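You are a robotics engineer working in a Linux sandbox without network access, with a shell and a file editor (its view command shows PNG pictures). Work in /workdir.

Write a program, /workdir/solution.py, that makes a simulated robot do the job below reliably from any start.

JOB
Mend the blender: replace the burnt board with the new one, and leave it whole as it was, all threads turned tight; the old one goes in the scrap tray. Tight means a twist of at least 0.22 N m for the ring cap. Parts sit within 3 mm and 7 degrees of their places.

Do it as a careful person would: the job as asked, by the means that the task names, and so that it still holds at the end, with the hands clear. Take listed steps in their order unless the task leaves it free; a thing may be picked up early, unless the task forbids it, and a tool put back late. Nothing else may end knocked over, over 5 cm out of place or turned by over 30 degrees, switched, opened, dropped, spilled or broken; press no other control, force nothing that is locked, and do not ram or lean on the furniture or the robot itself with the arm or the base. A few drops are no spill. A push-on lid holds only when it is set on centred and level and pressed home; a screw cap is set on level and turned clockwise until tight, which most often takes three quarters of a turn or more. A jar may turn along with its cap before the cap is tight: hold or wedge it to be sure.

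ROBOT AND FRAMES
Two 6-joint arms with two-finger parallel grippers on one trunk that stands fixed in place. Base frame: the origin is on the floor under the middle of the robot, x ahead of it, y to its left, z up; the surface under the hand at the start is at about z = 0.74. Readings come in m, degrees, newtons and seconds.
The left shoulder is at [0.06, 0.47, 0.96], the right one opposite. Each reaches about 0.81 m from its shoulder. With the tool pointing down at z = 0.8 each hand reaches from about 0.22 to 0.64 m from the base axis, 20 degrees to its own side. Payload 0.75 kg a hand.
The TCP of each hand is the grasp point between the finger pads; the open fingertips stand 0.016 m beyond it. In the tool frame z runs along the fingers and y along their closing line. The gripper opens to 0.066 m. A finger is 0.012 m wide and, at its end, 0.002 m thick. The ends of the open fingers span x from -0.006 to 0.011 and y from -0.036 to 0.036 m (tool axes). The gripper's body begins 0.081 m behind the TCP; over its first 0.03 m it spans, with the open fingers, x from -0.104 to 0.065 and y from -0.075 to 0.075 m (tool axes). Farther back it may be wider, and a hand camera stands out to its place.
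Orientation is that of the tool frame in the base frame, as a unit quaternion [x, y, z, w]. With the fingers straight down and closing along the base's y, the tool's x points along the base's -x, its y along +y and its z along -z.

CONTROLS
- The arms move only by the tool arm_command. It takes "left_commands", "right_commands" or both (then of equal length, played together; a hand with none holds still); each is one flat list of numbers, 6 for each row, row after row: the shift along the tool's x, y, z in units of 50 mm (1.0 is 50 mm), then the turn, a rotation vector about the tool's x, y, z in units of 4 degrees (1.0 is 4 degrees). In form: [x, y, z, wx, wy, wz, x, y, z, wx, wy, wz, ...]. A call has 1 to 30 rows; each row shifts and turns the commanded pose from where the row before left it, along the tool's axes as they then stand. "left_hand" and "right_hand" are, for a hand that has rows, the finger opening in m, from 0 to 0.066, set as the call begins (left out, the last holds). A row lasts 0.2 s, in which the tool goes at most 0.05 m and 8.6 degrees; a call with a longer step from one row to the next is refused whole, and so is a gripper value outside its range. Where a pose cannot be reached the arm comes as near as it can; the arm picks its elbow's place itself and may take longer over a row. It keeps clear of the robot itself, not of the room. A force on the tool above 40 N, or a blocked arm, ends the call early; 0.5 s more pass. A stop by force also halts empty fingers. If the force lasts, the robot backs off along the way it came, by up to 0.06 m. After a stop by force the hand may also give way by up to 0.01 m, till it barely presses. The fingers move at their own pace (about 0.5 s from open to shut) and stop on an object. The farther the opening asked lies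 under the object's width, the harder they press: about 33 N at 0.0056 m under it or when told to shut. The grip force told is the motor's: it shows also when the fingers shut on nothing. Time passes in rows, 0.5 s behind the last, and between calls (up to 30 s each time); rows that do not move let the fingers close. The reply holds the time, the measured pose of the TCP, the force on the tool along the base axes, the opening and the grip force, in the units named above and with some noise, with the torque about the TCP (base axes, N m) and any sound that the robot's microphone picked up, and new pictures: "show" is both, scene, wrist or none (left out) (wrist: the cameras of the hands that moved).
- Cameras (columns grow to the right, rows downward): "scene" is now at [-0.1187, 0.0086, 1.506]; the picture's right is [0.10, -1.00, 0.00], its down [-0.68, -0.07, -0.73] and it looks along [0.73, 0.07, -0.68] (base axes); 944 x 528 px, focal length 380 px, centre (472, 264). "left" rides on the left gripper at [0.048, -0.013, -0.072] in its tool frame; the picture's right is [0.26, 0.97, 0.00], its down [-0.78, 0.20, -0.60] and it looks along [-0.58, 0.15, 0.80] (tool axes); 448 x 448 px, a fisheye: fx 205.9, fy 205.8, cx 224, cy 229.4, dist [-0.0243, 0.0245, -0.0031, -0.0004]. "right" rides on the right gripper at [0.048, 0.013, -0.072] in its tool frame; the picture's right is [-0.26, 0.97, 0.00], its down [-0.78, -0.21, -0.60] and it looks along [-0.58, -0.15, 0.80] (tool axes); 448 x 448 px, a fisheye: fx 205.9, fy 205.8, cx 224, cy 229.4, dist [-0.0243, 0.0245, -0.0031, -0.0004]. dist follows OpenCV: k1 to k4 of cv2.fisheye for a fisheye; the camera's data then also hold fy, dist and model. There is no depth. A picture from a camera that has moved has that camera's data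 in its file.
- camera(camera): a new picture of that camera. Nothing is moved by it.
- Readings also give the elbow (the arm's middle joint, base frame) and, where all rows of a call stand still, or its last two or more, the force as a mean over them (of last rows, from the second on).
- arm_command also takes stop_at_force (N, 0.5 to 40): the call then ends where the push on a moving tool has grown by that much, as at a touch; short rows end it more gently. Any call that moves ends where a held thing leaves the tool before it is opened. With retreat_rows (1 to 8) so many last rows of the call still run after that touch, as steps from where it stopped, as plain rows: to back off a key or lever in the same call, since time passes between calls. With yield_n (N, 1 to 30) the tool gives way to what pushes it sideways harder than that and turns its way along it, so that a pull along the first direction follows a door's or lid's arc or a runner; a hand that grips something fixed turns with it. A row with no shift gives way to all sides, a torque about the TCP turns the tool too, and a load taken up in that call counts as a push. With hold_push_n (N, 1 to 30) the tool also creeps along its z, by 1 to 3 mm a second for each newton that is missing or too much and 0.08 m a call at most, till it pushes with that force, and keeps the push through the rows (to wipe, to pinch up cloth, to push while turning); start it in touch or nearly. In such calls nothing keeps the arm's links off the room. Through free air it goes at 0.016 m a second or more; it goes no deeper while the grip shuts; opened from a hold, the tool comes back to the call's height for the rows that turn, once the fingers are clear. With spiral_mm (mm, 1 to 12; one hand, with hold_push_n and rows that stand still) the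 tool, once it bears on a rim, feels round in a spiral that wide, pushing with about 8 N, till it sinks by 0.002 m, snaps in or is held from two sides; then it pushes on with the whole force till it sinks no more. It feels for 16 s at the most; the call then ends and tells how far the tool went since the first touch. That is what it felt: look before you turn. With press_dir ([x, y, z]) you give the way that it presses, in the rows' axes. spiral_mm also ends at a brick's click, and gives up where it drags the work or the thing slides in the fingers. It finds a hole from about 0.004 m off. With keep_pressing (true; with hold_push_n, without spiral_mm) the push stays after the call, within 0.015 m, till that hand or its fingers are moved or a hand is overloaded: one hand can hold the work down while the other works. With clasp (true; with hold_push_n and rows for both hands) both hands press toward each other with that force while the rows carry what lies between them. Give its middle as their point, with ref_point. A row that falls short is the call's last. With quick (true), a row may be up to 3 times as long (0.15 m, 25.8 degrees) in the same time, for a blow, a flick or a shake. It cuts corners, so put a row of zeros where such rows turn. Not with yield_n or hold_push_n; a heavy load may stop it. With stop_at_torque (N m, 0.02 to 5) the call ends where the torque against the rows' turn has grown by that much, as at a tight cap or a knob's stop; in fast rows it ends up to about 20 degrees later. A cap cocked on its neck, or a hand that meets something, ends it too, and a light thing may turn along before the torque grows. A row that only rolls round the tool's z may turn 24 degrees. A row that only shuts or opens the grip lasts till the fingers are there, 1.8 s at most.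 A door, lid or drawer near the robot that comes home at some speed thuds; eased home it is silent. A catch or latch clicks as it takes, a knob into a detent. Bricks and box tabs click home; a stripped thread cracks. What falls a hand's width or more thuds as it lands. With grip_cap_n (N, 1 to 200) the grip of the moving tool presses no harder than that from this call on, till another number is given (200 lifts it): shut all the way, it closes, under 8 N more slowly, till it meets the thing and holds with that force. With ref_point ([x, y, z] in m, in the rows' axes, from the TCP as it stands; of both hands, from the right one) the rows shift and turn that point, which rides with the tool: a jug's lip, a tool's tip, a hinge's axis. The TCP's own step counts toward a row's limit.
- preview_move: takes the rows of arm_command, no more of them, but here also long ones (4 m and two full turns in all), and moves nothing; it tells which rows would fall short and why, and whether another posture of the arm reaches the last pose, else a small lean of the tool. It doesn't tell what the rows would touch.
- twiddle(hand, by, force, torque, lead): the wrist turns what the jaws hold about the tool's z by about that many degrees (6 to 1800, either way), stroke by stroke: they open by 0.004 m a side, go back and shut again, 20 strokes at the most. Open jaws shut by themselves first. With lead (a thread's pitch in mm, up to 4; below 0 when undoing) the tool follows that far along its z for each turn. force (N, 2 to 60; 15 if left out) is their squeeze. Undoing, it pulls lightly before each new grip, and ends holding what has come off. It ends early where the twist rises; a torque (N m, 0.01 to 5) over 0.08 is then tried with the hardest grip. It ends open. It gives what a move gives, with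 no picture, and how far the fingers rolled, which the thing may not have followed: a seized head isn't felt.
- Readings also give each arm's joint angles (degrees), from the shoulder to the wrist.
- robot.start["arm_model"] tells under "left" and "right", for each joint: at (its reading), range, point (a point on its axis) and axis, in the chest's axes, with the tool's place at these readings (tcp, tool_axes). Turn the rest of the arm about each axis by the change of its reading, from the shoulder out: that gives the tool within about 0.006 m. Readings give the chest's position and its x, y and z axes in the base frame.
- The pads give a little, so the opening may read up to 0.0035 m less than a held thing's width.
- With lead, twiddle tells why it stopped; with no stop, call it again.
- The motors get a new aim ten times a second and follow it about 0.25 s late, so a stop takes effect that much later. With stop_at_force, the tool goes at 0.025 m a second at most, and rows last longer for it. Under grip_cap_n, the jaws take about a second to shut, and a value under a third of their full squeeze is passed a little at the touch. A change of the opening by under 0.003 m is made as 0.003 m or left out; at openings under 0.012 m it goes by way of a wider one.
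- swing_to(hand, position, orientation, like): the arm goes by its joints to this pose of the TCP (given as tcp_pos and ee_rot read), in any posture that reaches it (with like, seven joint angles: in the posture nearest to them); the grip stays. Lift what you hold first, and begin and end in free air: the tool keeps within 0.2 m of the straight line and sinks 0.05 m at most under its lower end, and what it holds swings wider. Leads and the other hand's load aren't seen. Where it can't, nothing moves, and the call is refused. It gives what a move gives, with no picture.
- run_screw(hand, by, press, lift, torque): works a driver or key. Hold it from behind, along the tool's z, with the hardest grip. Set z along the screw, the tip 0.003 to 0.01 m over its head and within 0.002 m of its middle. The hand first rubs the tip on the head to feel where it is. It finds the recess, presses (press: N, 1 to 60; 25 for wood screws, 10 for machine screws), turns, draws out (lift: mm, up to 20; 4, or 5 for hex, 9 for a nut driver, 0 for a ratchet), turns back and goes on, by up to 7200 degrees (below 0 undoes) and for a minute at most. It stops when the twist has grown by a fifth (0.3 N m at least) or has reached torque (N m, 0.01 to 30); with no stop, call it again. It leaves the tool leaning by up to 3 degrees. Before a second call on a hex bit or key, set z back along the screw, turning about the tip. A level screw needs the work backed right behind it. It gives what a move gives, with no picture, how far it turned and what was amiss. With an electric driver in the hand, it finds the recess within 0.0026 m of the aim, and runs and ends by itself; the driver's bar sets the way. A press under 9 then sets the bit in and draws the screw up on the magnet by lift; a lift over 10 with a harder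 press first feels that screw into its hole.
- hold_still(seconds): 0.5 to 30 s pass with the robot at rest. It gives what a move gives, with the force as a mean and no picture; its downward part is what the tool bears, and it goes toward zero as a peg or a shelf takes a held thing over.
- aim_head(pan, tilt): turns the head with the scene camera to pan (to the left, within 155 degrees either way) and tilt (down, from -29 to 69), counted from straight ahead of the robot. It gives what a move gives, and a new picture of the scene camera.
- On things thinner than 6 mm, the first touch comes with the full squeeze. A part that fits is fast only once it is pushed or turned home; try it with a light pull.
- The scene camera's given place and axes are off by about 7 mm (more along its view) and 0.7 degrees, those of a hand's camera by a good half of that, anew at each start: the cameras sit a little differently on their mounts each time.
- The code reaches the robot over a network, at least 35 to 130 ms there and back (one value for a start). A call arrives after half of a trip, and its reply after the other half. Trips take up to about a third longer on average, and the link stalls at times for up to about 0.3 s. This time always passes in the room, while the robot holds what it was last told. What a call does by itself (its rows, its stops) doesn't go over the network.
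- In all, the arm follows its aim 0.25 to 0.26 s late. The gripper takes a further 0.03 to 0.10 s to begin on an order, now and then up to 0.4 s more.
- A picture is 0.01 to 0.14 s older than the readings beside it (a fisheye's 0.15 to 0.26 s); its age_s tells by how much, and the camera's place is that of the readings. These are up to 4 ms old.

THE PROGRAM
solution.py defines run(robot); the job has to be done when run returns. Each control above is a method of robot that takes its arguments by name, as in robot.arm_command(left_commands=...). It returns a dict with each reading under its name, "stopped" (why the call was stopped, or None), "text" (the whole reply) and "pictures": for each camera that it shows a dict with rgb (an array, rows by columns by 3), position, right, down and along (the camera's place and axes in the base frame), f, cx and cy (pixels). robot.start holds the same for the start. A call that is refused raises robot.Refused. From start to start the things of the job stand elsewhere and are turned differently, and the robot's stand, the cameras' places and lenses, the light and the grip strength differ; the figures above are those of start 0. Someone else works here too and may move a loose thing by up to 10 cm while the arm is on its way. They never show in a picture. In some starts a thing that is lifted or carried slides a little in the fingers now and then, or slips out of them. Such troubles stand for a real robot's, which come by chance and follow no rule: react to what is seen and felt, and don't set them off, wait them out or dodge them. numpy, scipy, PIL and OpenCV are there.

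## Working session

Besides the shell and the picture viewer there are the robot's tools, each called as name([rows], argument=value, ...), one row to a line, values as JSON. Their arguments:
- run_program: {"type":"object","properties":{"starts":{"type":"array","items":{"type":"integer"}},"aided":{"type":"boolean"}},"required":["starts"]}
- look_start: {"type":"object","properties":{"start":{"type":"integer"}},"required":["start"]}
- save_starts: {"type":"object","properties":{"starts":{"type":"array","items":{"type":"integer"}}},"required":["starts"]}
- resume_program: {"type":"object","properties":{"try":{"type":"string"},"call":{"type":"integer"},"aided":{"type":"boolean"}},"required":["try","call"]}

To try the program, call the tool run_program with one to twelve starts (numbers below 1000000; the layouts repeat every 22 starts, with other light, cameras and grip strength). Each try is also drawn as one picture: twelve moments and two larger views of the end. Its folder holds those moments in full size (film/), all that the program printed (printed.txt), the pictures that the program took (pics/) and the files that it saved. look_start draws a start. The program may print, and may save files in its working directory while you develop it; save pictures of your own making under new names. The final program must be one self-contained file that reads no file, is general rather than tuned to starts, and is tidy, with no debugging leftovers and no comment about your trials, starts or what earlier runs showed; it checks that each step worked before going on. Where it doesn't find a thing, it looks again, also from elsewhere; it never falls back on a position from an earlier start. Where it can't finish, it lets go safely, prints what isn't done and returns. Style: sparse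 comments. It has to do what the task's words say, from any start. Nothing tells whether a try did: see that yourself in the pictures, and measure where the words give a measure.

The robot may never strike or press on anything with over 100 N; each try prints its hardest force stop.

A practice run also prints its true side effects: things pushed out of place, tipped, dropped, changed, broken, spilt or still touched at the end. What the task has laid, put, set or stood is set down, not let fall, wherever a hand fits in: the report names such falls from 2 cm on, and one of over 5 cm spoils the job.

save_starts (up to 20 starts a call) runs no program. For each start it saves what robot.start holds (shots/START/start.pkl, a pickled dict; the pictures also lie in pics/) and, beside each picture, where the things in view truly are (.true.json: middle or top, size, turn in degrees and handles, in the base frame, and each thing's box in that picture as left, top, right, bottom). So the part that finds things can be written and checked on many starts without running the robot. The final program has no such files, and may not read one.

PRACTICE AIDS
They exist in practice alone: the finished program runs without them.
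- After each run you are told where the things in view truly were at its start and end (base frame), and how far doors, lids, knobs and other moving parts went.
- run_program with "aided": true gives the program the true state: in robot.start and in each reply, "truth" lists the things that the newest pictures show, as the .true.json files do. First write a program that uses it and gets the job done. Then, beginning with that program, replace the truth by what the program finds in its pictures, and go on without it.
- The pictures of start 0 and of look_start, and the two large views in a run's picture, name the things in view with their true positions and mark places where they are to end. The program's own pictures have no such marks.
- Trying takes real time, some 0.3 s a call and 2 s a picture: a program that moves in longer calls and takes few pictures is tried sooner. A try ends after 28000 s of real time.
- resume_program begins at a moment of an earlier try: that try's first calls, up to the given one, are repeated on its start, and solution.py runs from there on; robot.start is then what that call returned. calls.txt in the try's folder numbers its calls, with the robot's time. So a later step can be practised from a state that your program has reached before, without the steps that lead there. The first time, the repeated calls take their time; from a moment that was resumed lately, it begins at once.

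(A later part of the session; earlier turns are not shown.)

```bash
cd /workdir && cat src/30_sight.py src/35_things.py src/40_calib.py
```

```text
class Shot:
    """A picture; one from a hand camera follows that arm's calibration."""

    def __init__(self, picture, arm=None):
        self.lens, self.arm = picture, arm
        self.image = picture["rgb"].astype(np.float32)
        self.mask = np.ones(self.image.shape[:2], np.uint8)
        if arm:
            self.q, self.width = arm.joints(), arm.read("grip_width")
            self.cover_hand()

    def cover_hand(self):
        v, u = np.indices(self.mask.shape)
        self.mask = np.uint8((np.hypot(u - self.lens["cx"], v - self.lens["cy"]) < 220) & (v < 400))
        for corners in fingers(self.width):
            corners = np.maximum(corners, [-1, -1, -0.06])
            points = np.vstack([np.linspace(a, b, 6) for a, b in combinations(corners, 2)])
            uv = self.pixels((points - self.arm.eye[0]) @ self.arm.eye[1])
            cv2.fillConvexPoly(self.mask, cv2.convexHull(np.int32(uv.round())), 0)
        self.mask = cv2.erode(self.mask, np.ones((5, 5)))

    def camera(self):
        if not self.arm:
            return np.array(self.lens["position"]), np.array([self.lens[k] for k in ("right", "down", "along")]).T
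        p, R = self.arm.pose(self.q)
        return p + R @ self.arm.eye[0], R @ self.arm.eye[1]

    def bend(self, angle):
        return angle * np.polyval(np.r_[self.lens["dist"][::-1], 1], angle**2) if self.arm else np.tan(angle)

    def pixels(self, local):
        off = np.hypot(local[..., 0], local[..., 1]) + 1e-12
        scale = self.lens["f"] * self.bend(np.minimum(np.arctan2(off, local[..., 2]), 1.5)) / off
        return local[..., :2] * scale[..., None] + [self.lens["cx"], self.lens["cy"]]

    def rays(self, uv):
        flat, angles = (uv - [self.lens["cx"], self.lens["cy"]]) / self.lens["f"], np.linspace(0, 1.4, 500)
        angle = np.interp(norm(flat), self.bend(angles), angles)
        return np.c_[unit(flat) * np.sin(angle)[:, None], np.cos(angle)]

    def project(self, points):
        c, C = self.camera()
        return self.pixels((points - c) @ C)

    def sample(self, uv, image=None):
        return cv2.remap(self.image if image is None else image, np.float32(uv), None, cv2.INTER_LINEAR)

    def shows(self, uv):
        return self.sample(uv.reshape(len(uv), -1, 2), self.mask).reshape(uv.shape[:-1]) > 0


# Colour weights. An outline's rows hold a point, its tangent and the colour that rises toward the tangent's left.
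LIGHT, PALE = np.array([0.33, 0.34, 0.33]), np.array([0.5, -1, 0.5])
BLUE, RED, GOLD = np.array([-0.5, -0.5, 1]), np.array([1, -0.5, -0.5]), np.array([1, -0.4, -0.6])
GREEN, MIRRORED = np.array([-0.3, 0.8, -0.6]), np.array([1, 1, -1, -1, -1, 1, 1, 1, 1])


def edge(a, b, colour, count):
    a, b = np.array(a, float), np.array(b, float)
    points = a + (b - a) * ((np.arange(count) + 0.5) / count)[:, None]
    return np.hstack([points, np.tile(np.r_[unit(b - a), colour], (count, 1))])


def oblong(x, y, z, colour, spacing, centre=(0, 0), corner=0.002):
    sides = []
    for s in (1, -1):
        for a, b in (([x / 2, corner - y / 2], [x / 2, y / 2 - corner]), ([x / 2 - corner, y / 2], [corner - x / 2, y / 2])):
            a, b = np.r_[np.multiply(a, s) + centre, z], np.r_[np.multiply(b, s) + centre, z]
            sides.append(edge(a, b, colour, max(1, round(norm(b - a) / spacing))))
    return np.vstack(sides)


def circle(radius, z, colour, count):
    a = np.linspace(0, 2 * np.pi, count, endpoint=False)
    return np.c_[radius * np.cos(a), radius * np.sin(a), z + 0 * a, -np.sin(a), np.cos(a), 0 * a, np.tile(colour, (count, 1))]


def silhouette(centre, size, colour, eye):
    """The edges that bound a box as seen from a point above it."""
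    corners = centre + lattice(*[(-s / 2, s / 2) for s in size])
    corners = corners[ConvexHull((corners - eye)[:, :2] / (eye - corners)[:, 2:]).vertices]
    return np.vstack([edge(a, b, colour, int(norm(b - a) / 0.003)) for a, b in zip(corners, np.roll(corners, -1, 0))])


def placed(outline, p, R):
    return np.hstack([outline[:, :3] @ R.T + p, outline[:, 3:6] @ R.T, outline[:, 6:]])


def trace(project, outline):
    """Where an outline lies in a picture, and the normals there."""
    uv = project(outline[:, :3])
    tangent = unit(project(outline[:, :3] + 1e-4 * outline[:, 3:6]) - uv)
    return uv, tangent[:, ::-1] * [1, -1]


def nearest_edges(shot, uv, normal, colour, reach):
    """The picture's edges of the right colour sense near the given points, and their strengths."""
    steps = np.arange(-reach - 1.5, reach + 1.6, 0.5)
    line = uv[:, None] + steps[:, None] * normal[:, None]
    profile = sum(shot.sample(line + k * normal[:, None, ::-1] * [1, -1]) for k in (-1, 0, 1)) / 3
    profile = np.einsum("ijk,ik->ij", profile, colour)
    slope, steps = profile[:, 3:] - profile[:, :-3], steps[:-3] + 0.75
    before, middle, after = slope[:, :-2], slope[:, 1:-1], slope[:, 2:]
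    worth = ((middle > before) & (middle >= after)) * middle.clip(0)**0.5 * np.exp(-(steps[1:-1] / reach)**2)
    best = np.arange(len(uv)), worth.argmax(1)
    a, b, c = before[best], middle[best], after[best]
    offset = steps[1:-1][best[1]] + 0.25 * (a - c) / np.minimum(a - 2 * b + c, -1e-6)
    return uv + offset.clip(-reach - 1, reach + 1)[:, None] * normal, b * (worth.max(1) > 0)


def search(outline, shots, centre, span, yaws=(0,), step=0.002, count=1):
    """The best places for an upright outline within the span around a point: (score, position, axes)."""
    n, pad = np.int32(np.broadcast_to(span, 2) / step), int(norm(outline[:, :2]).max() / step) + 2
    grid = np.stack(np.meshgrid(*[np.arange(-k - pad, k + pad + 1) * step for k in n], [0], indexing="ij"), -1)[:, :, 0]
    kinds, kind = np.unique(outline[:, [2, 6, 7, 8]].round(4), axis=0, return_inverse=True)
    fields = []
    for height, *colour in kinds:
        total, views = 0, 0.5
        for shot in shots:
            uv = shot.project(grid + centre + EZ * height)
            flat = cv2.GaussianBlur(shot.sample(uv, cv2.blur(shot.image @ np.float32(colour), (2, 2))), (0, 0), 1)
            slope, shown = np.dstack(np.gradient(flat)), shot.shows(uv)[..., None]
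            total, views = total + shown * slope / (norm(slope)[..., None] + 3), views + shown
        fields.append(np.float32(total / views))
    scores = np.zeros((len(yaws), *(2 * n + 1)), np.float32)
    for score, yaw in zip(scores, yaws):
        for row, k in zip(placed(outline, 0, about(EZ, yaw)), kind.ravel()):
            i, j = np.int32((row[:2] / step).round()) + pad
            part = fields[k][i:i + score.shape[0], j:j + score.shape[1]]
            score += part[..., 1] * np.float32(row[3]) - part[..., 0] * np.float32(row[4])
    best, found = scores.max(0) / len(outline), []
    for _ in range(count):
        i, j = np.unravel_index(best.argmax(), best.shape)
        found.append((best[i, j], grid[i + pad, j + pad] + centre, about(EZ, yaws[scores[:, i, j].argmax()])))
        best[max(i - pad, 0):i + pad, max(j - pad, 0):j + pad] = -1
    return found


def refine(outline, shots, p, R, spread, reaches=(8, 5, 3, 2, 2)):
    """Fits an outline's pose, loose by the spread (m and degrees, its own axes); also tells how much of it was seen."""
    spread, x = np.r_[spread[:3], np.radians(spread[3:]), 0.3] + 1e-6, np.zeros(7)
    eyes = [(shot.camera()[0] - p) @ R for shot in shots]
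    faces = [outline(eye) if callable(outline) else outline if eye[2] > 0 else outline * MIRRORED for eye in eyes]

    def pose(x):
        return p + R @ x[:3], R @ turn(x[3:6])

    def misfit(x):
        at, axes = pose(x)
        gaps = [((shot.project(points @ axes.T + at) - uv) * normal).sum(1) for shot, points, uv, normal in seen]
        return np.concatenate(gaps) + x[6]

    for reach in reaches:
        seen, shown = [], 0
        for shot, face in zip(shots, faces):
            uv, normal = trace(shot.project, placed(face, *pose(x)))
            found, strength = nearest_edges(shot, uv, normal, face[:, 6:], reach)
            good = shot.shows(uv) & (strength > 4)
            seen.append((shot, face[good, :3], found[good], normal[good]))
            shown += shot.shows(uv).sum()
        for _ in range(3):
            gaps = misfit(x)
            J = np.array([misfit(x + d) - gaps for d in np.diag(spread * 1e-3)]) * 1e3
            weight = 1 / (1 + (gaps / (0.3 * reach))**2)
            x = x - spread * np.linalg.solve((J * weight) @ J.T + np.eye(7), (J * weight) @ gaps + x / spread)
    return (abs(misfit(x)) < 1).sum() / max(shown, 0.6 * len(faces[0])), *pose(x)


# Outlines of the things. Boards have x toward the contacts and z out of the bare back; the others count from their top.
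CONTACTS = np.vstack([oblong(0.008, 0.003, 0.0008, GOLD, 0.003, (0.0212, y), 0.001) for y in 0.0044 * np.arange(-2.5, 3)])
CONTACT_ROW = oblong(0.008, 0.025, 0.0008, GOLD, 0.0016, (0.0212, 0), 0.001)
NEW_EDGES, BURNT_EDGES = [oblong(0.052, 0.03, 0.0008, colour, 0.004) for colour in (GREEN, -LIGHT)]
BLOCK_EDGES = oblong(0.044, 0.07, 0, LIGHT + PALE, 0.005, corner=0.004)
BLOCK = np.vstack([BLOCK_EDGES, oblong(0.002, 0.0306, 0, -LIGHT, 0.002, corner=0.0007)])
TRAY = oblong(0.128, 0.169, 0, RED, 0.008, corner=0.005)
NEST = np.vstack([oblong(0.067, 0.075, 0, BLUE, 0.006, corner=0.004), oblong(0.067, 0.107, -0.0195, PALE + LIGHT / 2, 0.006)])
KNOB = np.vstack([circle(0.01545, 0, -LIGHT, 32), circle(0.018, 0, PALE + LIGHT / 2, 24)])
RING = np.vstack([circle(0.0257, 0, PALE + LIGHT / 3, 48), circle(0.0046, 0, -LIGHT, 8)])
SHELL = np.vstack([circle(0.02505, 0, PALE + LIGHT / 3, 40), circle(0.0221, 0, -LIGHT, 32)])
BODY_RIM = circle(0.0284, -0.007, PALE + LIGHT / 2, 40)
FITTINGS = [([-0.006, 0, 0.0056], (0.0065, 0.0348, 0.0113), -LIGHT), ([0.0105, 0, 0.0056], (0.008, 0.0175, 0.0113), GOLD)]
BODY = np.vstack([BODY_RIM] + [oblong(x, y, z / 2, colour, 0.003, centre[:2], 0.001) for centre, (x, y, z), colour in FITTINGS])
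SEAM = circle(0.0285, 0.1005, -LIGHT, 60)[20:41]
# Heights of the tops of the things where they belong.
BLOCK_TOP, TRAY_TOP, NEST_TOP, BODY_TOP, SHELL_TOP, RING_TOP, KNOB_TOP = 0.757, 0.775, 0.7655, 0.873, 0.941, 0.953, 0.967
WHOLE = np.vstack([NEST, placed(KNOB, EZ * (KNOB_TOP - NEST_TOP), np.eye(3)),
                   placed(RING[:48:2], EZ * (RING_TOP - NEST_TOP), np.eye(3))])
UPRIGHT, OVERTURNED = np.array([-EZ, EY, EX]).T, np.diag([1.0, -1.0, -1.0])


def open_body(eye):
    return np.vstack([BODY_RIM] + [silhouette(*fitting, eye) for fitting in FITTINGS])


def box(x, y, z):
    return lattice(*[np.linspace(a, b, int((b - a) / 0.009) + 2) for a, b in ((-x / 2, x / 2), (-y / 2, y / 2), z)])


def drum(radius, z):
    return np.vstack([circle(radius, h, LIGHT, 14)[:, :3] for h in np.linspace(*z, int((z[1] - z[0]) / 0.012) + 2)])


def hand(p, R, grasp):
    """The tool pose for a thing's pose and a grasp: the pads' middle and the tool's axes, in the thing's axes."""
    return p + R @ (grasp[0] - grasp[1] @ PAD), R @ grasp[1]


class Thing:
    """A thing's outlines from near and far, its bulk, its height when it lies on the table, and where it is."""

    def __init__(self, name, outline, solid, rest, period=0, rough=None):
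        self.name, self.outline, self.solid, self.rest, self.period = name, outline, solid, rest, period
        self.rough = outline if rough is None else rough
        self.yaws = np.arange(-period / 2, period / 2, 6) if period else [0]
        self.p, self.R, self.seated = None, np.eye(3), False
        self.arm, self.grasp, self.width = None, None, 0

    def gripped(self):
        return self.arm.read("grip_width") > self.width - 0.004

    def points(self):
        return np.c_[self.solid @ self.R.T + self.p, np.full(len(self.solid), 0.003)]

    def fit(self, shots, starts, spread, least=0.45, **options):
        """Takes the pose that fits the pictures best; tells whether it fits well enough."""
        spread = np.multiply(spread, [1, 1, 1, 1, 1, self.period > 0])
        support, p, R = max((refine(self.outline, shots, *start, spread, **options) for start in starts), key=lambda fit: fit[0])
        if support > least:
            self.p, self.R = p, R
        return support > least

    def measure(self, shots):
        _, p, R = search(self.rough, shots, self.p, 0.02, self.yaws, 0.001)[0]
        return self.fit(shots, [(p, R if self.period else self.R)], [0.003, 0.003, 0.004, 0.5, 0.5, 5])

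    def measure_held(self, shot):
        starts = [(self.p + self.R @ [x, 0, z], self.R) for x, z in ((0, 0), (0.004, 0), (-0.004, 0), (0, -0.004))]
        return self.fit([shot], starts, [0.003, 0.001, 0.002, 0.3, 0.7, 0], reaches=(5, 3, 2, 2))

    def follow(self):
        """Takes the pose from the hand that holds it."""
        p, R = self.arm.pose()
        self.R = R @ self.grasp[1].T
        self.p = p + R @ PAD - self.R @ self.grasp[0]

    def attach(self, arm):
        p, R = arm.pose()
        self.arm, self.grasp = arm, ((p + R @ PAD - self.p) @ self.R, self.R.T @ R)

    def centre(self):
        """The fingers have pushed it to their middle."""
        closing = self.grasp[1][:, 1]
        self.grasp = self.grasp[0] - closing * (closing @ self.grasp[0]), self.grasp[1]

    def in_tool(self, points):
        return (points - self.grasp[0]) @ self.grasp[1] + PAD


class Board(Thing):
    """A circuit board, which may lie on either face and turn in the fingers."""

    def __init__(self, name, edges):
        super().__init__(name, np.vstack([edges, CONTACTS]), box(0.052, 0.03, (-0.009, 0.001)), TABLE + 0.005, 360,
                         np.vstack([edges, CONTACT_ROW]))

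    def measure(self, shots):
        places = [search(self.rough, shots, at_height(self.p, TABLE + z), 0.02, self.yaws, 0.001)[0] for z in (0.001, 0.007, 0.014)]
        starts = [(p, R @ about(EZ, yaw) @ about(EY, pitch)) for (_, p, R), yaw, pitch in product(places, (0, 180), (0, 11, -11))]
        if not self.fit(shots, starts, [0.003, 0.003, 0.004, 8, 8, 5]):
            return False
        face = lattice(np.linspace(-0.022, 0.012, 18), np.linspace(-0.011, 0.011, 12), [0]).reshape(18, 12, 3) @ self.R.T + self.p
        if abs(np.diff(np.log([shot.sample(shot.project(face)) @ LIGHT + 5 for shot in shots]))).mean() > 0.07:
            self.R = self.R @ OVERTURNED
        return True

    def measure_held(self, shot):
        turned = [turn(self.R @ self.grasp[1][:, 1] * np.radians(angle)) for angle in (0, 10, -10)]
        pads = self.p + self.R @ self.grasp[0]
        starts = [(pads + T @ (self.p - pads), T @ self.R) for T in turned]
        free = np.where(abs(self.grasp[1][:, 1]) > 0.7, 0.0008, 0.012)
        return self.fit([shot], starts, [*free, 15, 20, 4], reaches=(5, 3, 2, 2, 1.5, 1.5))


def finger_outline(width):
    """The edges of the fingertips that a hand camera sees, in tool axes."""
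    a, b, dark = np.array([0.0086, width / 2, 0.0163]), np.array([-0.0013, width / 2, 0.0163]), [0.5, -1, 0]
    inner, outer, c = np.array([-0.345, 0.093, -1]), np.array([0.203, 0.436, -1]), a + EY * 0.0016
    one = np.vstack([edge(a - EX * 0.0012, b + EX * 0.0012, dark, 6), edge(b + inner * 0.002, b + inner * 0.03, dark, 9),
                     edge(c + outer * 0.022, c + outer * 0.002, dark, 9)])
    return np.vstack([one, one * [1, -1, 1, -1, 1, -1, 1, 1, 1]])


def find_fingers(arm, shots):
    """Shifts the hand camera to where the fingers appear as they do in the pictures."""
    shifts = lattice(*[np.arange(-0.014, 0.0141, step) for step in (0.001, 0.001, 0.002)])
    score = np.zeros(len(shifts))
    for shot in shots[:8]:
        outline = finger_outline(shot.width)
        _, normal = trace(lambda P: shot.pixels((P - arm.eye[0]) @ arm.eye[1]), outline)
        uv = shot.pixels((outline[:, :3] - arm.eye[0] - shifts[:, None]) @ arm.eye[1])
        dark = cv2.GaussianBlur(shot.image @ np.float32(outline[0, 6:]), (0, 0), 1.2)
        score += np.tanh((shot.sample(uv + 2 * normal, dark) - shot.sample(uv - 2 * normal, dark)) / 20).mean(1)
    arm.eye = arm.eye[0] + shifts[score.argmax()], arm.eye[1]
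    for shot in shots:
        shot.cover_hand()


def matched_rays(shots):
    """Features seen in two pictures: the pictures' numbers and the rays in camera axes."""
    sift, found, pairs, rays = cv2.SIFT_create(contrastThreshold=0.012, nOctaveLayers=4), [], [], []
    for shot in shots:
        keys, marks = sift.detectAndCompute(cv2.cvtColor(shot.lens["rgb"], cv2.COLOR_RGB2GRAY), shot.mask)
        found.append((np.array([key.pt for key in keys]) - 0.25, np.sqrt(marks / marks.sum(1, keepdims=True))))
    for i, j in combinations(range(len(shots)), 2):
        alike = found[i][1] @ found[j][1].T
        other, (second, best) = alike.argmax(1), np.partition(alike, -2, axis=1)[:, -2:].T
        good = (alike.argmax(0)[other] == np.arange(len(other))) & (1 - best < 0.6 * (1 - second))
        good &= norm(found[i][0] - found[j][0][other]) > 6
        if good.sum() >= 6:
            pairs += [(i, j)] * good.sum()
            rays.append(np.stack([shots[i].rays(found[i][0][good]), shots[j].rays(found[j][0][other[good]])], 1))
    if len(pairs) < 200:
        raise Trouble("the hand camera sees too little to calibrate the arm")
    return np.array(pairs), np.vstack(rays)


def calibrate(arm, shots):
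    """Fits joint offsets and camera mount so that the pictures agree; returns points seen in them."""
    find_fingers(arm, shots)
    pairs, rays = matched_rays(shots)
    outlines = [finger_outline(shot.width) for shot in shots]
    eye, spread = arm.eye, np.r_[0.012, 0.012, 0.07, 0.07, 0.07, [0.003] * 3, [0.008] * 3, 0.3, 0.01]

    def crossings():
        """By how many pixels matched rays miss each other, where they meet, and whether that is well defined."""
        c, C = map(np.array, zip(*[shot.camera() for shot in shots]))
        c, w = c[pairs], np.einsum("nkij,nkj->nki", C[pairs], rays)
        across, normal = np.cross((c[:, 1] - c[:, 0])[:, None], w), np.cross(w[:, 0], w[:, 1])
        depth = (across[:, ::-1] * normal[:, None]).sum(2) / norm(normal)[:, None]**2
        return ((across[:, 0] * w[:, 1]).sum(1) / norm(norm(across)) * shots[0].lens["f"],
                (c + w * depth[..., None]).mean(1), (norm(normal) > 0.25) & (depth.min(1) > 0.05) & (depth.max(1) < 0.6))

    def in_hand(points):
        return shots[0].pixels((points - arm.eye[0]) @ arm.eye[1])

    def misfit(x):
        arm.offset[1:], arm.eye, arm.shift[2] = x[:5], (eye[0] + x[5:8], turn(x[8:11]) @ eye[1]), x[12]
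        gaps, cloud, _ = crossings()
        return np.r_[gaps, (cloud[on_table, 2] - TABLE) / 0.003, ((in_hand(points) - seen) * normals).sum(1) + x[11],
                     0.5 * x / spread]

    x, on_table = np.r_[arm.offset[1:], np.zeros(7), arm.shift[2]], []
    for scale, band in ((6, 0), (2, 0.025), (1, 0.008), (0.6, 0.005), (0.5, 0)):
        rows = []
        for shot, outline in zip(shots, outlines):
            uv, normal = trace(in_hand, outline)
            uv, strength = nearest_edges(shot, uv, normal, outline[:, 6:], min(scale + 1.5, 4))
            rows.append(np.hstack([outline[:, :3], uv, normal])[strength > 8])
        points, seen, normals = np.hsplit(np.vstack(rows), [3, 5])
        x = least_squares(misfit, x, loss="cauchy", f_scale=scale, x_scale=spread, max_nfev=25).x
        agree = abs(misfit(x)[:len(pairs)]) < 3 * scale
        pairs, rays = pairs[agree], rays[agree]
        _, cloud, sure = crossings()
        on_table = np.flatnonzero(sure & (abs(cloud[:, 2] - TABLE) < band))
        on_table = on_table[np.unique((cloud[on_table, :2] / 0.025).round(), axis=0, return_index=True)[1]]
    if len(pairs) < 250:
        raise Trouble(f"the {arm.side} arm could not be calibrated")
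    return cloud[sure]
```

```bash
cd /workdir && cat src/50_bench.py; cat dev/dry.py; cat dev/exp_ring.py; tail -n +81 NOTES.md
```

```text
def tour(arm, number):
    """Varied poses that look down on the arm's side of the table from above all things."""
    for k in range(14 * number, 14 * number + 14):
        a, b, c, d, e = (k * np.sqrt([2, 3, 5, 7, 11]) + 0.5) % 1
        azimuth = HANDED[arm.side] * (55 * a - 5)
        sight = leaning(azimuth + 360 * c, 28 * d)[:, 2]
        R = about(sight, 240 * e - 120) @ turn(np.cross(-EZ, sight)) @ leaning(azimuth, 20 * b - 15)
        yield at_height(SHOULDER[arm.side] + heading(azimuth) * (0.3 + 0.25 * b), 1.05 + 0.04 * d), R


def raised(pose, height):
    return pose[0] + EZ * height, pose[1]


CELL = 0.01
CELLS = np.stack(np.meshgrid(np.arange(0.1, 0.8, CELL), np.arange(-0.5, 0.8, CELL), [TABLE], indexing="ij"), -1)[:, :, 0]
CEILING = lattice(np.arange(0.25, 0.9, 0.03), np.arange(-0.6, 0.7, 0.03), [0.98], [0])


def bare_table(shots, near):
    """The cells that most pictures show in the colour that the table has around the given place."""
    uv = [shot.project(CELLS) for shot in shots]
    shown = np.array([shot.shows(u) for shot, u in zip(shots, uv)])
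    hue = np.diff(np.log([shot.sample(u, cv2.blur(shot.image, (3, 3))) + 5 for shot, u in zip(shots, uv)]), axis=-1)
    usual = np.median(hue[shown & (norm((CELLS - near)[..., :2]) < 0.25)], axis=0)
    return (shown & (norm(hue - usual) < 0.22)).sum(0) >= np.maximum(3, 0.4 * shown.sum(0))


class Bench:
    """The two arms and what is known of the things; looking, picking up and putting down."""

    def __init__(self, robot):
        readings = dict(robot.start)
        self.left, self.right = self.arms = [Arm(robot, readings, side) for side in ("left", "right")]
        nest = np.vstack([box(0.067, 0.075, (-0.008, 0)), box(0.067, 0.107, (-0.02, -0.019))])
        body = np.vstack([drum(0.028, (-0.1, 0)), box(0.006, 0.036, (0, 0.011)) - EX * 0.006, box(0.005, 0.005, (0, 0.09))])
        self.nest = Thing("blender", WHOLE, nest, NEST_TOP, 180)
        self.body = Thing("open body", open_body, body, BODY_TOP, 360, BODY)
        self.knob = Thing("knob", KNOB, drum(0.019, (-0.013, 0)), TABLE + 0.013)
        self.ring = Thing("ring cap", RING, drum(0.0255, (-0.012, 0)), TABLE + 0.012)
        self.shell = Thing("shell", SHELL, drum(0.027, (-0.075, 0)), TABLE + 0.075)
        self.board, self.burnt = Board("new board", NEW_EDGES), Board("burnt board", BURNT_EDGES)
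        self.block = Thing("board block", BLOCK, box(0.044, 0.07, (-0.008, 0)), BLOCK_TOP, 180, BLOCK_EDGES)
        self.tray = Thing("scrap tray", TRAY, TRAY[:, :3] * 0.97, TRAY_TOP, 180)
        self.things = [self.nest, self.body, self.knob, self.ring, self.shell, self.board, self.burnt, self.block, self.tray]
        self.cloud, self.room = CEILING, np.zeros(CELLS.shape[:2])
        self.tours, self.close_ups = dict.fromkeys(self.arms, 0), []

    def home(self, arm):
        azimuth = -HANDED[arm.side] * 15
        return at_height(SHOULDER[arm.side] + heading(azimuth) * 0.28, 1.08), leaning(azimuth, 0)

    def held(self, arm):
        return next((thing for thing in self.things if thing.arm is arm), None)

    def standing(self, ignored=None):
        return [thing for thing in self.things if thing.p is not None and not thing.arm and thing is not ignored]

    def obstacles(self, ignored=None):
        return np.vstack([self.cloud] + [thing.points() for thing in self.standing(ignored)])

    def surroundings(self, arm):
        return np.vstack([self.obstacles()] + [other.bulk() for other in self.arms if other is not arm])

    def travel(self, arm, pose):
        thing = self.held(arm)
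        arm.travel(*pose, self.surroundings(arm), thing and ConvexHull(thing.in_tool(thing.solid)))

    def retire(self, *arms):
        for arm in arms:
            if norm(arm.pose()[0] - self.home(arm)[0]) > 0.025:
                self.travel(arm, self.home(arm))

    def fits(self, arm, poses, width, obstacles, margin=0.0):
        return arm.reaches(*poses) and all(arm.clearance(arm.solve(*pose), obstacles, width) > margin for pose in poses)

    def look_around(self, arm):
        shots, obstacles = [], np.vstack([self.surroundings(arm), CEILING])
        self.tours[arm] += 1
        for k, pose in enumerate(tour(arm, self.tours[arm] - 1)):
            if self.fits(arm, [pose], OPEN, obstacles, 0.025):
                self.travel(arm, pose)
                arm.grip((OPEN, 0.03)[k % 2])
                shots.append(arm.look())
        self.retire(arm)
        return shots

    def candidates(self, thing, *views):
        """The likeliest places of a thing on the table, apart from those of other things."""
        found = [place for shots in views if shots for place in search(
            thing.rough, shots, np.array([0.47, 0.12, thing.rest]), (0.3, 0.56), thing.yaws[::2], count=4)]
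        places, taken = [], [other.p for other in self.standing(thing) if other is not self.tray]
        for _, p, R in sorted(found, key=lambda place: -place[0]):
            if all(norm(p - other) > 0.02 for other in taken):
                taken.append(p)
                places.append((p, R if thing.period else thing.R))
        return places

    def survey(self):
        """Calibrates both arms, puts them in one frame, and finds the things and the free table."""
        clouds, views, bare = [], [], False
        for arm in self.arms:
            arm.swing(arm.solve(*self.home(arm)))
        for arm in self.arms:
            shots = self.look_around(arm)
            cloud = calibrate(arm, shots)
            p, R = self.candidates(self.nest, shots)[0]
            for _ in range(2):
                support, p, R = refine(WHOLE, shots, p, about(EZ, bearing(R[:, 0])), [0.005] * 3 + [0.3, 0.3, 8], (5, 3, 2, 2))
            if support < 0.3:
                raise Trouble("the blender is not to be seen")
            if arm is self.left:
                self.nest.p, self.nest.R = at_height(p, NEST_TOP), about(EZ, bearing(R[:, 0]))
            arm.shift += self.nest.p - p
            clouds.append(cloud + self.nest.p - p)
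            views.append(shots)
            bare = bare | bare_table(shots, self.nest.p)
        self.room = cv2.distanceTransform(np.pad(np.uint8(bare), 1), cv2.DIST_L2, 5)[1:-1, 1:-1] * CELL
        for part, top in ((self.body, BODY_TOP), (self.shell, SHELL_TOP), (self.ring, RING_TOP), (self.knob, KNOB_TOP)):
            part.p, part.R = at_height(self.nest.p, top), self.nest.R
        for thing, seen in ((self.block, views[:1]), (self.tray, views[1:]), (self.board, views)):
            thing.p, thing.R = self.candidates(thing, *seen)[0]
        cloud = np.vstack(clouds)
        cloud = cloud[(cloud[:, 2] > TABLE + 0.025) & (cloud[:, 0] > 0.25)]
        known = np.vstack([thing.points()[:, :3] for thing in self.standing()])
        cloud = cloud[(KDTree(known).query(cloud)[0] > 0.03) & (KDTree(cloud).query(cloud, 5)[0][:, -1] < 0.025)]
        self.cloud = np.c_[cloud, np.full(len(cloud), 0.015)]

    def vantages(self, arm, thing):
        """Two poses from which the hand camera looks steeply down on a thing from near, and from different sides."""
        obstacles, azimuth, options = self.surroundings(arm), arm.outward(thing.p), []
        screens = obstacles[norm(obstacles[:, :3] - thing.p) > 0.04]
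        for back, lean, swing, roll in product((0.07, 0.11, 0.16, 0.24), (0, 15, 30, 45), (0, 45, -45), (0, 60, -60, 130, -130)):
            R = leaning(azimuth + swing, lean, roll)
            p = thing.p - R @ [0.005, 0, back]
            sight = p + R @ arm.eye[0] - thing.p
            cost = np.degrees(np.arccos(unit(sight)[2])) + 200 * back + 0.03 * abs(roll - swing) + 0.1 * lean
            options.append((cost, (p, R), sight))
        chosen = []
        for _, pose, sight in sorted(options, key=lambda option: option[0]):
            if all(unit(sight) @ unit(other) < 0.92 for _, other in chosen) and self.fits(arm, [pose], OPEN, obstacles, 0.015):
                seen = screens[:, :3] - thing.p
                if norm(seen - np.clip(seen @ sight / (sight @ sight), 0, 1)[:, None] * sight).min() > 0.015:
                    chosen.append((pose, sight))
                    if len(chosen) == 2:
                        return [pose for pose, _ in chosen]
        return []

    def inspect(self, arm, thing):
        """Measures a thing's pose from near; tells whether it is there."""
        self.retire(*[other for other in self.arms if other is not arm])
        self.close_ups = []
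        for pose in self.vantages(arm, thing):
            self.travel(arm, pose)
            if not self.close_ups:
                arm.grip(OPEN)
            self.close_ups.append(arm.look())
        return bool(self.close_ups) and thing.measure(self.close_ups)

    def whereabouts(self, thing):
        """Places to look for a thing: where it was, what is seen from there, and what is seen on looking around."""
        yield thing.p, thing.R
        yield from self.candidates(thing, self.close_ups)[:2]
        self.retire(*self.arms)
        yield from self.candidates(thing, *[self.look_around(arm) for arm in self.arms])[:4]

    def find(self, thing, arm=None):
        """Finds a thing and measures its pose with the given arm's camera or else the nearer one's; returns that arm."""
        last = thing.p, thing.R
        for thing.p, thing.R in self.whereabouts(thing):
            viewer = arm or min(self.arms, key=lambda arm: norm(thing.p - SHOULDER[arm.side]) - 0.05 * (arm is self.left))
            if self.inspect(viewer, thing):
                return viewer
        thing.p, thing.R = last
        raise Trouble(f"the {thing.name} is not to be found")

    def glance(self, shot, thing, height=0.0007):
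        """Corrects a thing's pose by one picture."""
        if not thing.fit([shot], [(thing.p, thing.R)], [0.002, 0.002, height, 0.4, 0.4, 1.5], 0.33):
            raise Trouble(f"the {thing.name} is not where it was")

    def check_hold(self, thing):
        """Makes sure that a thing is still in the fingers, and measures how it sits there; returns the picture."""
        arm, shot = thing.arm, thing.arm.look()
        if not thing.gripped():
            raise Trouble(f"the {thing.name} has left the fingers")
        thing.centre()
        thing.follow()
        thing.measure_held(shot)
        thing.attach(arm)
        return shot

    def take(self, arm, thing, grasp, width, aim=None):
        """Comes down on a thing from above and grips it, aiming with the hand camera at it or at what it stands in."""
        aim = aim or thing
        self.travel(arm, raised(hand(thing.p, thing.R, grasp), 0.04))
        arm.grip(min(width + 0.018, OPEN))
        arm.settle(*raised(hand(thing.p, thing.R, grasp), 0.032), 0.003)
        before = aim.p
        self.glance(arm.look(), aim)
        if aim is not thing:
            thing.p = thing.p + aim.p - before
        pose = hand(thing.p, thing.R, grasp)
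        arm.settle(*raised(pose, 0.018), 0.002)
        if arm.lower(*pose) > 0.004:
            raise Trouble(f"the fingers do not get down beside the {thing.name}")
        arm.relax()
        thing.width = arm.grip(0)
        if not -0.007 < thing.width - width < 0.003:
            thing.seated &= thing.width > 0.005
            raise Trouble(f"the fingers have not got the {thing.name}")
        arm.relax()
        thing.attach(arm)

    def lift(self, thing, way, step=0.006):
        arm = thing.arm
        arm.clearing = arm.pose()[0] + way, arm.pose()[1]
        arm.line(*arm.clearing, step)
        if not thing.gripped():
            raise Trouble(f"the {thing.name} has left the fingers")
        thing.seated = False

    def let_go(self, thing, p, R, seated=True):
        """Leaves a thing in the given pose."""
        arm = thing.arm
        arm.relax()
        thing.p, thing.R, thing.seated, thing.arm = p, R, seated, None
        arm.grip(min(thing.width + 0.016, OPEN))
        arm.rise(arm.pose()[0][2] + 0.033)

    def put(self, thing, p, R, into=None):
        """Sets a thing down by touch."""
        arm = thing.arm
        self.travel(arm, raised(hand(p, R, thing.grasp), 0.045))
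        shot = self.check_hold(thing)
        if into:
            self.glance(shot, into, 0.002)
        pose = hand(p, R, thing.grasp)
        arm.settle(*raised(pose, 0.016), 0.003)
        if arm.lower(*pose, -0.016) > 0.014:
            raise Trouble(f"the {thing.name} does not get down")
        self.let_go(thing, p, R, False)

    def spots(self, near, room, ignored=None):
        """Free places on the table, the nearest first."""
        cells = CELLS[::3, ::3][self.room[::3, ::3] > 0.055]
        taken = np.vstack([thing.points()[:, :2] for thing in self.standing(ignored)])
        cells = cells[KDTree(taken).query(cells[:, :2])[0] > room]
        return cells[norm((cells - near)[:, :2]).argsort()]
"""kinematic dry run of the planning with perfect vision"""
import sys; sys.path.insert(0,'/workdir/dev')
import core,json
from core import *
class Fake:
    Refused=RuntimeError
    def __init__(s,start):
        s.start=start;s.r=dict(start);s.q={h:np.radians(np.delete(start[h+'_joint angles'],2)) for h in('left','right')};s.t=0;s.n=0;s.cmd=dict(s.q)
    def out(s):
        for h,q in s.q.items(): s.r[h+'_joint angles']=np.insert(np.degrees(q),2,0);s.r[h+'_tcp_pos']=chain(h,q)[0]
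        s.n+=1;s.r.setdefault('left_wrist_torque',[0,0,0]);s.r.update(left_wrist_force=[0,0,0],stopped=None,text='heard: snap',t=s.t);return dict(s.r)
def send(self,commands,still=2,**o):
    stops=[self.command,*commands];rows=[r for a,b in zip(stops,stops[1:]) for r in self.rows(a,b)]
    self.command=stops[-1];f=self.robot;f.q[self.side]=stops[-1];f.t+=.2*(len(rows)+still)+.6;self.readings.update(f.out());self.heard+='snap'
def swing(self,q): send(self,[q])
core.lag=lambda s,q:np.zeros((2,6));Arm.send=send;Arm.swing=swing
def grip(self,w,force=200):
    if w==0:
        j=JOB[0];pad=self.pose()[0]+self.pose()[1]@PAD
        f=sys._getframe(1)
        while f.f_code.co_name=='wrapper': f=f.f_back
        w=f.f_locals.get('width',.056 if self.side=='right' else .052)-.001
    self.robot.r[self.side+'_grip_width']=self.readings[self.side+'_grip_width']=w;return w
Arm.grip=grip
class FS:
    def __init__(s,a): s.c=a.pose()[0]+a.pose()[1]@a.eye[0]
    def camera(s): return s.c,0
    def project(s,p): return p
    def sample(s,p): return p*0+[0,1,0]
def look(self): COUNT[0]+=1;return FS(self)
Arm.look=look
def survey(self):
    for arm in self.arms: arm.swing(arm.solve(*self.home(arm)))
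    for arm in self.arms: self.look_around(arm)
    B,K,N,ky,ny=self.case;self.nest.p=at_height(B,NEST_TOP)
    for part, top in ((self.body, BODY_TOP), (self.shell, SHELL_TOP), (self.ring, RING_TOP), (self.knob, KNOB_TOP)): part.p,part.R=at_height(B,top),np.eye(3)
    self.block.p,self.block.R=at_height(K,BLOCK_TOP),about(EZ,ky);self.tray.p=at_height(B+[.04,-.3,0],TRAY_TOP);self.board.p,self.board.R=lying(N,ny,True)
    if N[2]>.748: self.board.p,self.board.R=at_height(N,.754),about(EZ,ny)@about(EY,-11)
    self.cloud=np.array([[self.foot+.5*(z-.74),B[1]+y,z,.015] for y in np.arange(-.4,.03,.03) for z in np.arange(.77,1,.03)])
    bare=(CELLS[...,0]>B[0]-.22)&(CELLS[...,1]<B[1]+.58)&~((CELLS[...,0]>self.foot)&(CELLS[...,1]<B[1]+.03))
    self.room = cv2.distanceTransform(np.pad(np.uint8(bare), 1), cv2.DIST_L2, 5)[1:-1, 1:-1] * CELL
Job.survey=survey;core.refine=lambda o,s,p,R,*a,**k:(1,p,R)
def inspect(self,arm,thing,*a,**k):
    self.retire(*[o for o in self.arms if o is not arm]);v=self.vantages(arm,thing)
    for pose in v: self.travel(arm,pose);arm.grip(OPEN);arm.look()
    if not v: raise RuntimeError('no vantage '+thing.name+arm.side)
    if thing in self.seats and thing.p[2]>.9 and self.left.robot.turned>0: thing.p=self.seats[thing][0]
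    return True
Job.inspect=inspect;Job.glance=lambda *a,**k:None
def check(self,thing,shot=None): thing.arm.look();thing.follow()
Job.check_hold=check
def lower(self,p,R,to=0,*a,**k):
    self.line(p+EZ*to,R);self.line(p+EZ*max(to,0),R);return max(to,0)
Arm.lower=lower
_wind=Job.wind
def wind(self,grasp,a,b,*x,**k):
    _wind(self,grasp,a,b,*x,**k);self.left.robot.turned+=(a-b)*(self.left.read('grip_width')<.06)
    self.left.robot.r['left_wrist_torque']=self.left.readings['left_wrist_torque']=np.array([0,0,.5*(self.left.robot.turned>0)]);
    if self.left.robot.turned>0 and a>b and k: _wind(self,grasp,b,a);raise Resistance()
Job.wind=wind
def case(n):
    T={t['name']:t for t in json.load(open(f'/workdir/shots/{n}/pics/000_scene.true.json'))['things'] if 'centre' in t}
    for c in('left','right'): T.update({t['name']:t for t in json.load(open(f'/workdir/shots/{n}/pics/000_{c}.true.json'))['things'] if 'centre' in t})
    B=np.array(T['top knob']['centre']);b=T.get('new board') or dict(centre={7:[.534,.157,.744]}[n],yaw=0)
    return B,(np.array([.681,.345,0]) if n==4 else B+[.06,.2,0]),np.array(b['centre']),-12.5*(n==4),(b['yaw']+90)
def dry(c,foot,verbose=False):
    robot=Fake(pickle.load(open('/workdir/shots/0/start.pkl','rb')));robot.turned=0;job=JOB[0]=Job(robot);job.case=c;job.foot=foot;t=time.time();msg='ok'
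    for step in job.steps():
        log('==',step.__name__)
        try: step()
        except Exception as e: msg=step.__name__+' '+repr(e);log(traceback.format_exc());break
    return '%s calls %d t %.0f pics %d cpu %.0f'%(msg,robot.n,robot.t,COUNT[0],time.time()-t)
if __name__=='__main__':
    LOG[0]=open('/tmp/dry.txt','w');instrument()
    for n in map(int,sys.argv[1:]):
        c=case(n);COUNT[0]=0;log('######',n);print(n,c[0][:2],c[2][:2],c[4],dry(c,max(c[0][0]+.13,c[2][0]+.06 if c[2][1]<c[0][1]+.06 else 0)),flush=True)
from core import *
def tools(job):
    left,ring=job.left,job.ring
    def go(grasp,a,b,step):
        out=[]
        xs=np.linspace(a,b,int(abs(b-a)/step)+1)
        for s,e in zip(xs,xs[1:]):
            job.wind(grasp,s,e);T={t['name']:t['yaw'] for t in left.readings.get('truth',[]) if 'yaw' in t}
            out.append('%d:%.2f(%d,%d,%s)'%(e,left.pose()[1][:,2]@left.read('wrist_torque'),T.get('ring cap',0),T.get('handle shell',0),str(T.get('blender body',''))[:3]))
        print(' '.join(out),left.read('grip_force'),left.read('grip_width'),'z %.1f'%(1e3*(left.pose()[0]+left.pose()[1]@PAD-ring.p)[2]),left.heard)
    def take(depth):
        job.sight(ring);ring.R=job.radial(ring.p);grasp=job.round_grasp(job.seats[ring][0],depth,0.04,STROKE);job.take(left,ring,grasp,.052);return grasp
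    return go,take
```

```bash
cd /workdir && for r in 059 061 062 063; do echo "=== $r"; cat runs/${r}_start4/printed.txt | cut -c1-900; done; ls runs | tail -12; cat solution.py
```

```text
=== 059
resuming ('058_start4', 'fit_knob')
3:0.07(158.0,-95.0) 6:0.09(161.0,-92.0) 9:0.36(163.0,-91.0) 12:0.54(164.0,-91.0) 15:0.40(166.0,-91.0) 18:0.19(168.0,-91.0) 21:0.19(171.0,-91.0) 24:0.12(174.0,-91.0) 27:0.08(177.0,-91.0) 30:0.06(-180.0,-91.0) 33:0.06(-177.0,-91.0) 36:0.10(-174.0,-91.0) 39:0.08(-171.0,-91.0) 42:0.08(-168.0,-91.0) 45:0.12(-165.0,-91.0) 24.0 heard: pop
42:-0.05(-167.0,-93.0) 39:-0.04(-170.0,-96.0) 36:-0.08(-173.0,-97.0) 33:-0.08(-176.0,-97.0) 30:-0.06(-179.0,-97.0) 27:-0.10(178.0,-97.0) 24:-0.07(175.0,-97.0) 21:-0.07(172.0,-97.0) 18:-0.12(169.0,-97.0) 15:-0.13(166.0,-97.0) 12:-0.09(163.0,-97.0) 9:-0.17(160.0,-97.0) 6:-0.23(157.0,-97.0) 3:-0.45(155.0,-98.0) 0:-0.74(155.0,-98.0) -3:-0.76(155.0,-98.0) -6:-0.75(155.0,-98.0) -9:-0.67(155.0,-98.0) -12:-0.34(156.0,-97.0) -15:-0.36(156.0,-97.0) -18:-0.52(156.0,-97.0) -21:-0.57(156.0,-97.0) -24:-0.26(157.0,-96.0) -27:-0.11(157.0,-96.0) -30:-0.20(158.0,-95.0) 22.9 heard: pop
FAILED in fit_knob Trouble('the left arm stopped: stopped in row 1 (left hand): the held thing left the tool; the commanded pose is now the measured one')
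=== 061
(array([-0.   , -0.   , -0.005]), array([[-0.9903,  0.    ,  0.1392],
       [ 0.    ,  1.    ,  0.    ],
       [-0.1392,  0.    , -0.9903]])) [0.5255 0.1718 0.9517]
-30:-0.30(151.0,-92.0) -40:-0.51(141.0,-92.0) -50:-0.58(131.0,-92.0) 27.2 heard: pop
-52:-0.60(130.0,-92.0) -54:-0.58(128.0,-92.0) -56:-0.64(126.0,-92.0) -58:-0.78(124.0,-93.0) -60:-0.99(123.0,-93.0) -62:-0.70(121.0,-93.0) 27.0 heard: pop
58:-0.29(121.0,-92.0) 56:-0.69(121.0,-93.0) 54:-0.73(121.0,-93.0) 52:-0.67(121.0,-93.0) 50:-0.66(121.0,-92.0) 48:-0.60(120.0,-92.0) 46:-0.41(121.0,-92.0) 44:-0.47(120.0,-92.0) 42:-0.38(121.0,-92.0) 40:-0.31(121.0,-92.0) 38:-0.25(121.0,-92.0) 36:-0.18(121.0,-92.0) 26.3 heard: pop
58:-0.47(120.0,-92.0) 56:-0.68(120.0,-93.0) 54:-0.71(120.0,-93.0) 52:-0.69(120.0,-93.0) 50:-0.64(120.0,-93.0) 48:-0.53(120.0,-92.0) 46:-0.49(120.0,-92.0) 44:-0.47(120.0,-92.0) 26.6 heard: pop
DONE 1916.7 752 2
=== 062
resuming ('055_start4', 'remove_ring')
-3:-0.04(-93,-93,-93) -6:-0.54(-94,-94,-94) -9:-0.86(-96,-94,-94) -12:-0.61(-98,-94,-94) -15:-0.67(-100,-94,-94) -18:-0.70(-102,-94,-94) -21:-0.58(-105,-94,-94) -24:-0.54(-108,-94,-94) 27.0 0.0504 z -7.2 heard: pop
-21:0.01(-104,-90,-90) -18:0.09(-102,-87,-87) -15:0.31(-101,-87,-87) -12:0.25(-101,-87,-87) -9:0.37(-101,-87,-87) -6:0.45(-98,-87,-87) -3:0.28(-95,-87,-87) 0:0.28(-92,-87,-87) 3:0.20(-89,-87,-87) 6:0.20(-86,-87,-87) 9:0.10(-82,-87,-87) 12:0.06(-79,-87,-87) 15:0.07(-76,-87,-87) 18:0.05(-73,-87,-87) 21:0.09(-70,-87,-87) 24:0.08(-67,-87,-87) 27:0.11(-64,-87,-87) 30:0.07(-61,-87,-87) 33:0.11(-58,-87,-87) 36:0.07(-55,-87,-87) 39:0.08(-52,-87,-87) 42:0.07(-49,-87,-87) 45:0.08(-46,-87,-87) 48:0.08(-43,-87,-87) 51:0.14(-40,-87,-87) 54:0.11(-37,-87,-87) 57:0.10(-34,-87,-87) 24.3 0.0496 z -3.1 heard: pop
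54:-0.03(-36,-89,-89) 51:0.03(-39,-92,-92) 48:-0.09(-42,-93,-93) 45:-0.07(-45,-93,-93) 42:-0.07(-48,-93,-93) 39:-0.09(-51,-93,-93) 36:-0.09(-54,-93,-93) 33:-0.01(-58,-93,-93) 30:-0.06(-60,-93,-93) 27:-0.07(-63,-93,-93) 24:-0.10(-66,-93,-93) 21:-0.04(-69,-93,-93) 18:-0.01(-72,-93,-93) 15:-0.06(-75,-93,-93) 12:-0.09(-78,-93,-93) 9:-0.07(-81,-93,-93) 6:-0.08(-84,-93,-93) 3:-0.09(-87,-93,-93) 0:-0.19(-90,-93,-93) -3:-0.20(-93,-93,-93) -6:-0.29(-96,-93,-93) -9:-0.33(-99,-93,-93) -12:-0.40(-101,-93,-93) -15:-0.45(-104,-94,-93) -18:-0.51(-107,-94,-94) -21:-0.55(-109,-94,-94) -24:-0.73(-112,-94,-94) 27.5 0.0496 z -3.7 heard: pop
DONE 667.4 356 3
=== 063
resuming ('059_start4', 'fit_knob')
6:0.03(161,-92,-87) 12:0.09(167,-91,-87) 18:0.08(173,-91,-87) 24:0.04(179,-91,-87) 30:0.00(-175,-91,-87) 36:0.07(-169,-91,-87) 42:0.08(-163,-91,-87) 48:0.05(-158,-91,-87) 54:0.13(-152,-91,-87) 60:0.08(-146,-91,-87) 26.7 0.0504 z -2.3 heard: pop
57:-0.07(-149,-94,-90) 54:-0.07(-152,-95,-91) 51:-0.07(-155,-95,-91) 48:-0.13(-158,-95,-91) 45:-0.01(-161,-96,-91) 42:-0.07(-164,-96,-91) 39:-0.05(-167,-96,-92) 36:-0.03(-170,-96,-92) 33:-0.06(-173,-96,-92) 30:-0.10(-176,-96,-92) 27:-0.05(-179,-96,-92) 24:-0.06(178,-97,-92) 21:-0.10(175,-97,-92) 18:-0.06(172,-97,-92) 15:-0.06(169,-97,-93) 12:-0.03(165,-97,-93) 9:-0.07(163,-97,-93) 6:-0.13(160,-98,-93) 3:-0.18(157,-98,-93) 0:-0.51(155,-98,-94) -3:-0.69(155,-98,-94) -6:-0.62(155,-98,-94) -9:-0.49(155,-98,-94) -12:-0.43(155,-98,-93) 27.1 0.0507 z -2.5 heard: pop
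-40:0.13(175,-92,-87) -20:0.02(-165,-92,-87) 0:0.09(-145,-91,-87) 20:0.07(-126,-91,-87) 40:0.07(-106,-91,-87) 60:0.11(-86,-91,-87) 27.1 0.0504 z -3.8 heard: pop
-20:0.10(-47,-90,-87) 20:0.04(-7,-90,-87) 60:0.03(33,-89,-87) 26.4 0.0504 z -5.2 heard: pop
30:-0.06(3,-92,-90) 0:-0.09(-27,-93,-91) -30:-0.06(-58,-95,-93) -60:-0.04(-88,-95,-93) 26.1 0.0498 z -0.7 heard: pop
40:-0.02(-108,-95,-93) 20:-0.02(-128,-95,-93) 0:-0.03(-148,-95,-93) -20:-0.02(-168,-95,-93) 26.8 0.0501 z -4.0 heard: pop
57:-0.06(-171,-95,-93) 54:-0.06(-174,-95,-93) 51:-0.05(-177,-95,-93) 48:-0.06(-180,-95,-93) 45:-0.08(177,-95,-93) 42:-0.08(174,-95,-93) 39:-0.05(171,-95,-93) 36:-0.06(168,-95,-93) 33:-0.05(165,-95,-93) 30:-0.10(162,-95,-93) 27:-0.18(160,-95,-93) 24:-0.21(157,-95,-93) 21:-0.47(155,-96,-93) 18:-0.40(155,-96,-93) 15:-0.35(155,-96,-93) 12:-0.30(155,-95,-93) 9:-0.31(155,-96,-93) 6:-0.59(155,-96,-94) 3:-0.76(155,-96,-94) 0:-0.76(155,-96,-94) 24.6 0.0498 z -1.3 heard: pop
DONE 1981.2 1020 3
055_start3
055_start4
055_start7
055_start9
056_start4
057_start4
058_start4
059_start4
060_start4
061_start4
062_start4
063_start4
import sys; sys.path.insert(0,'/workdir/dev')
from core import *
def run(robot): develop(robot)
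```

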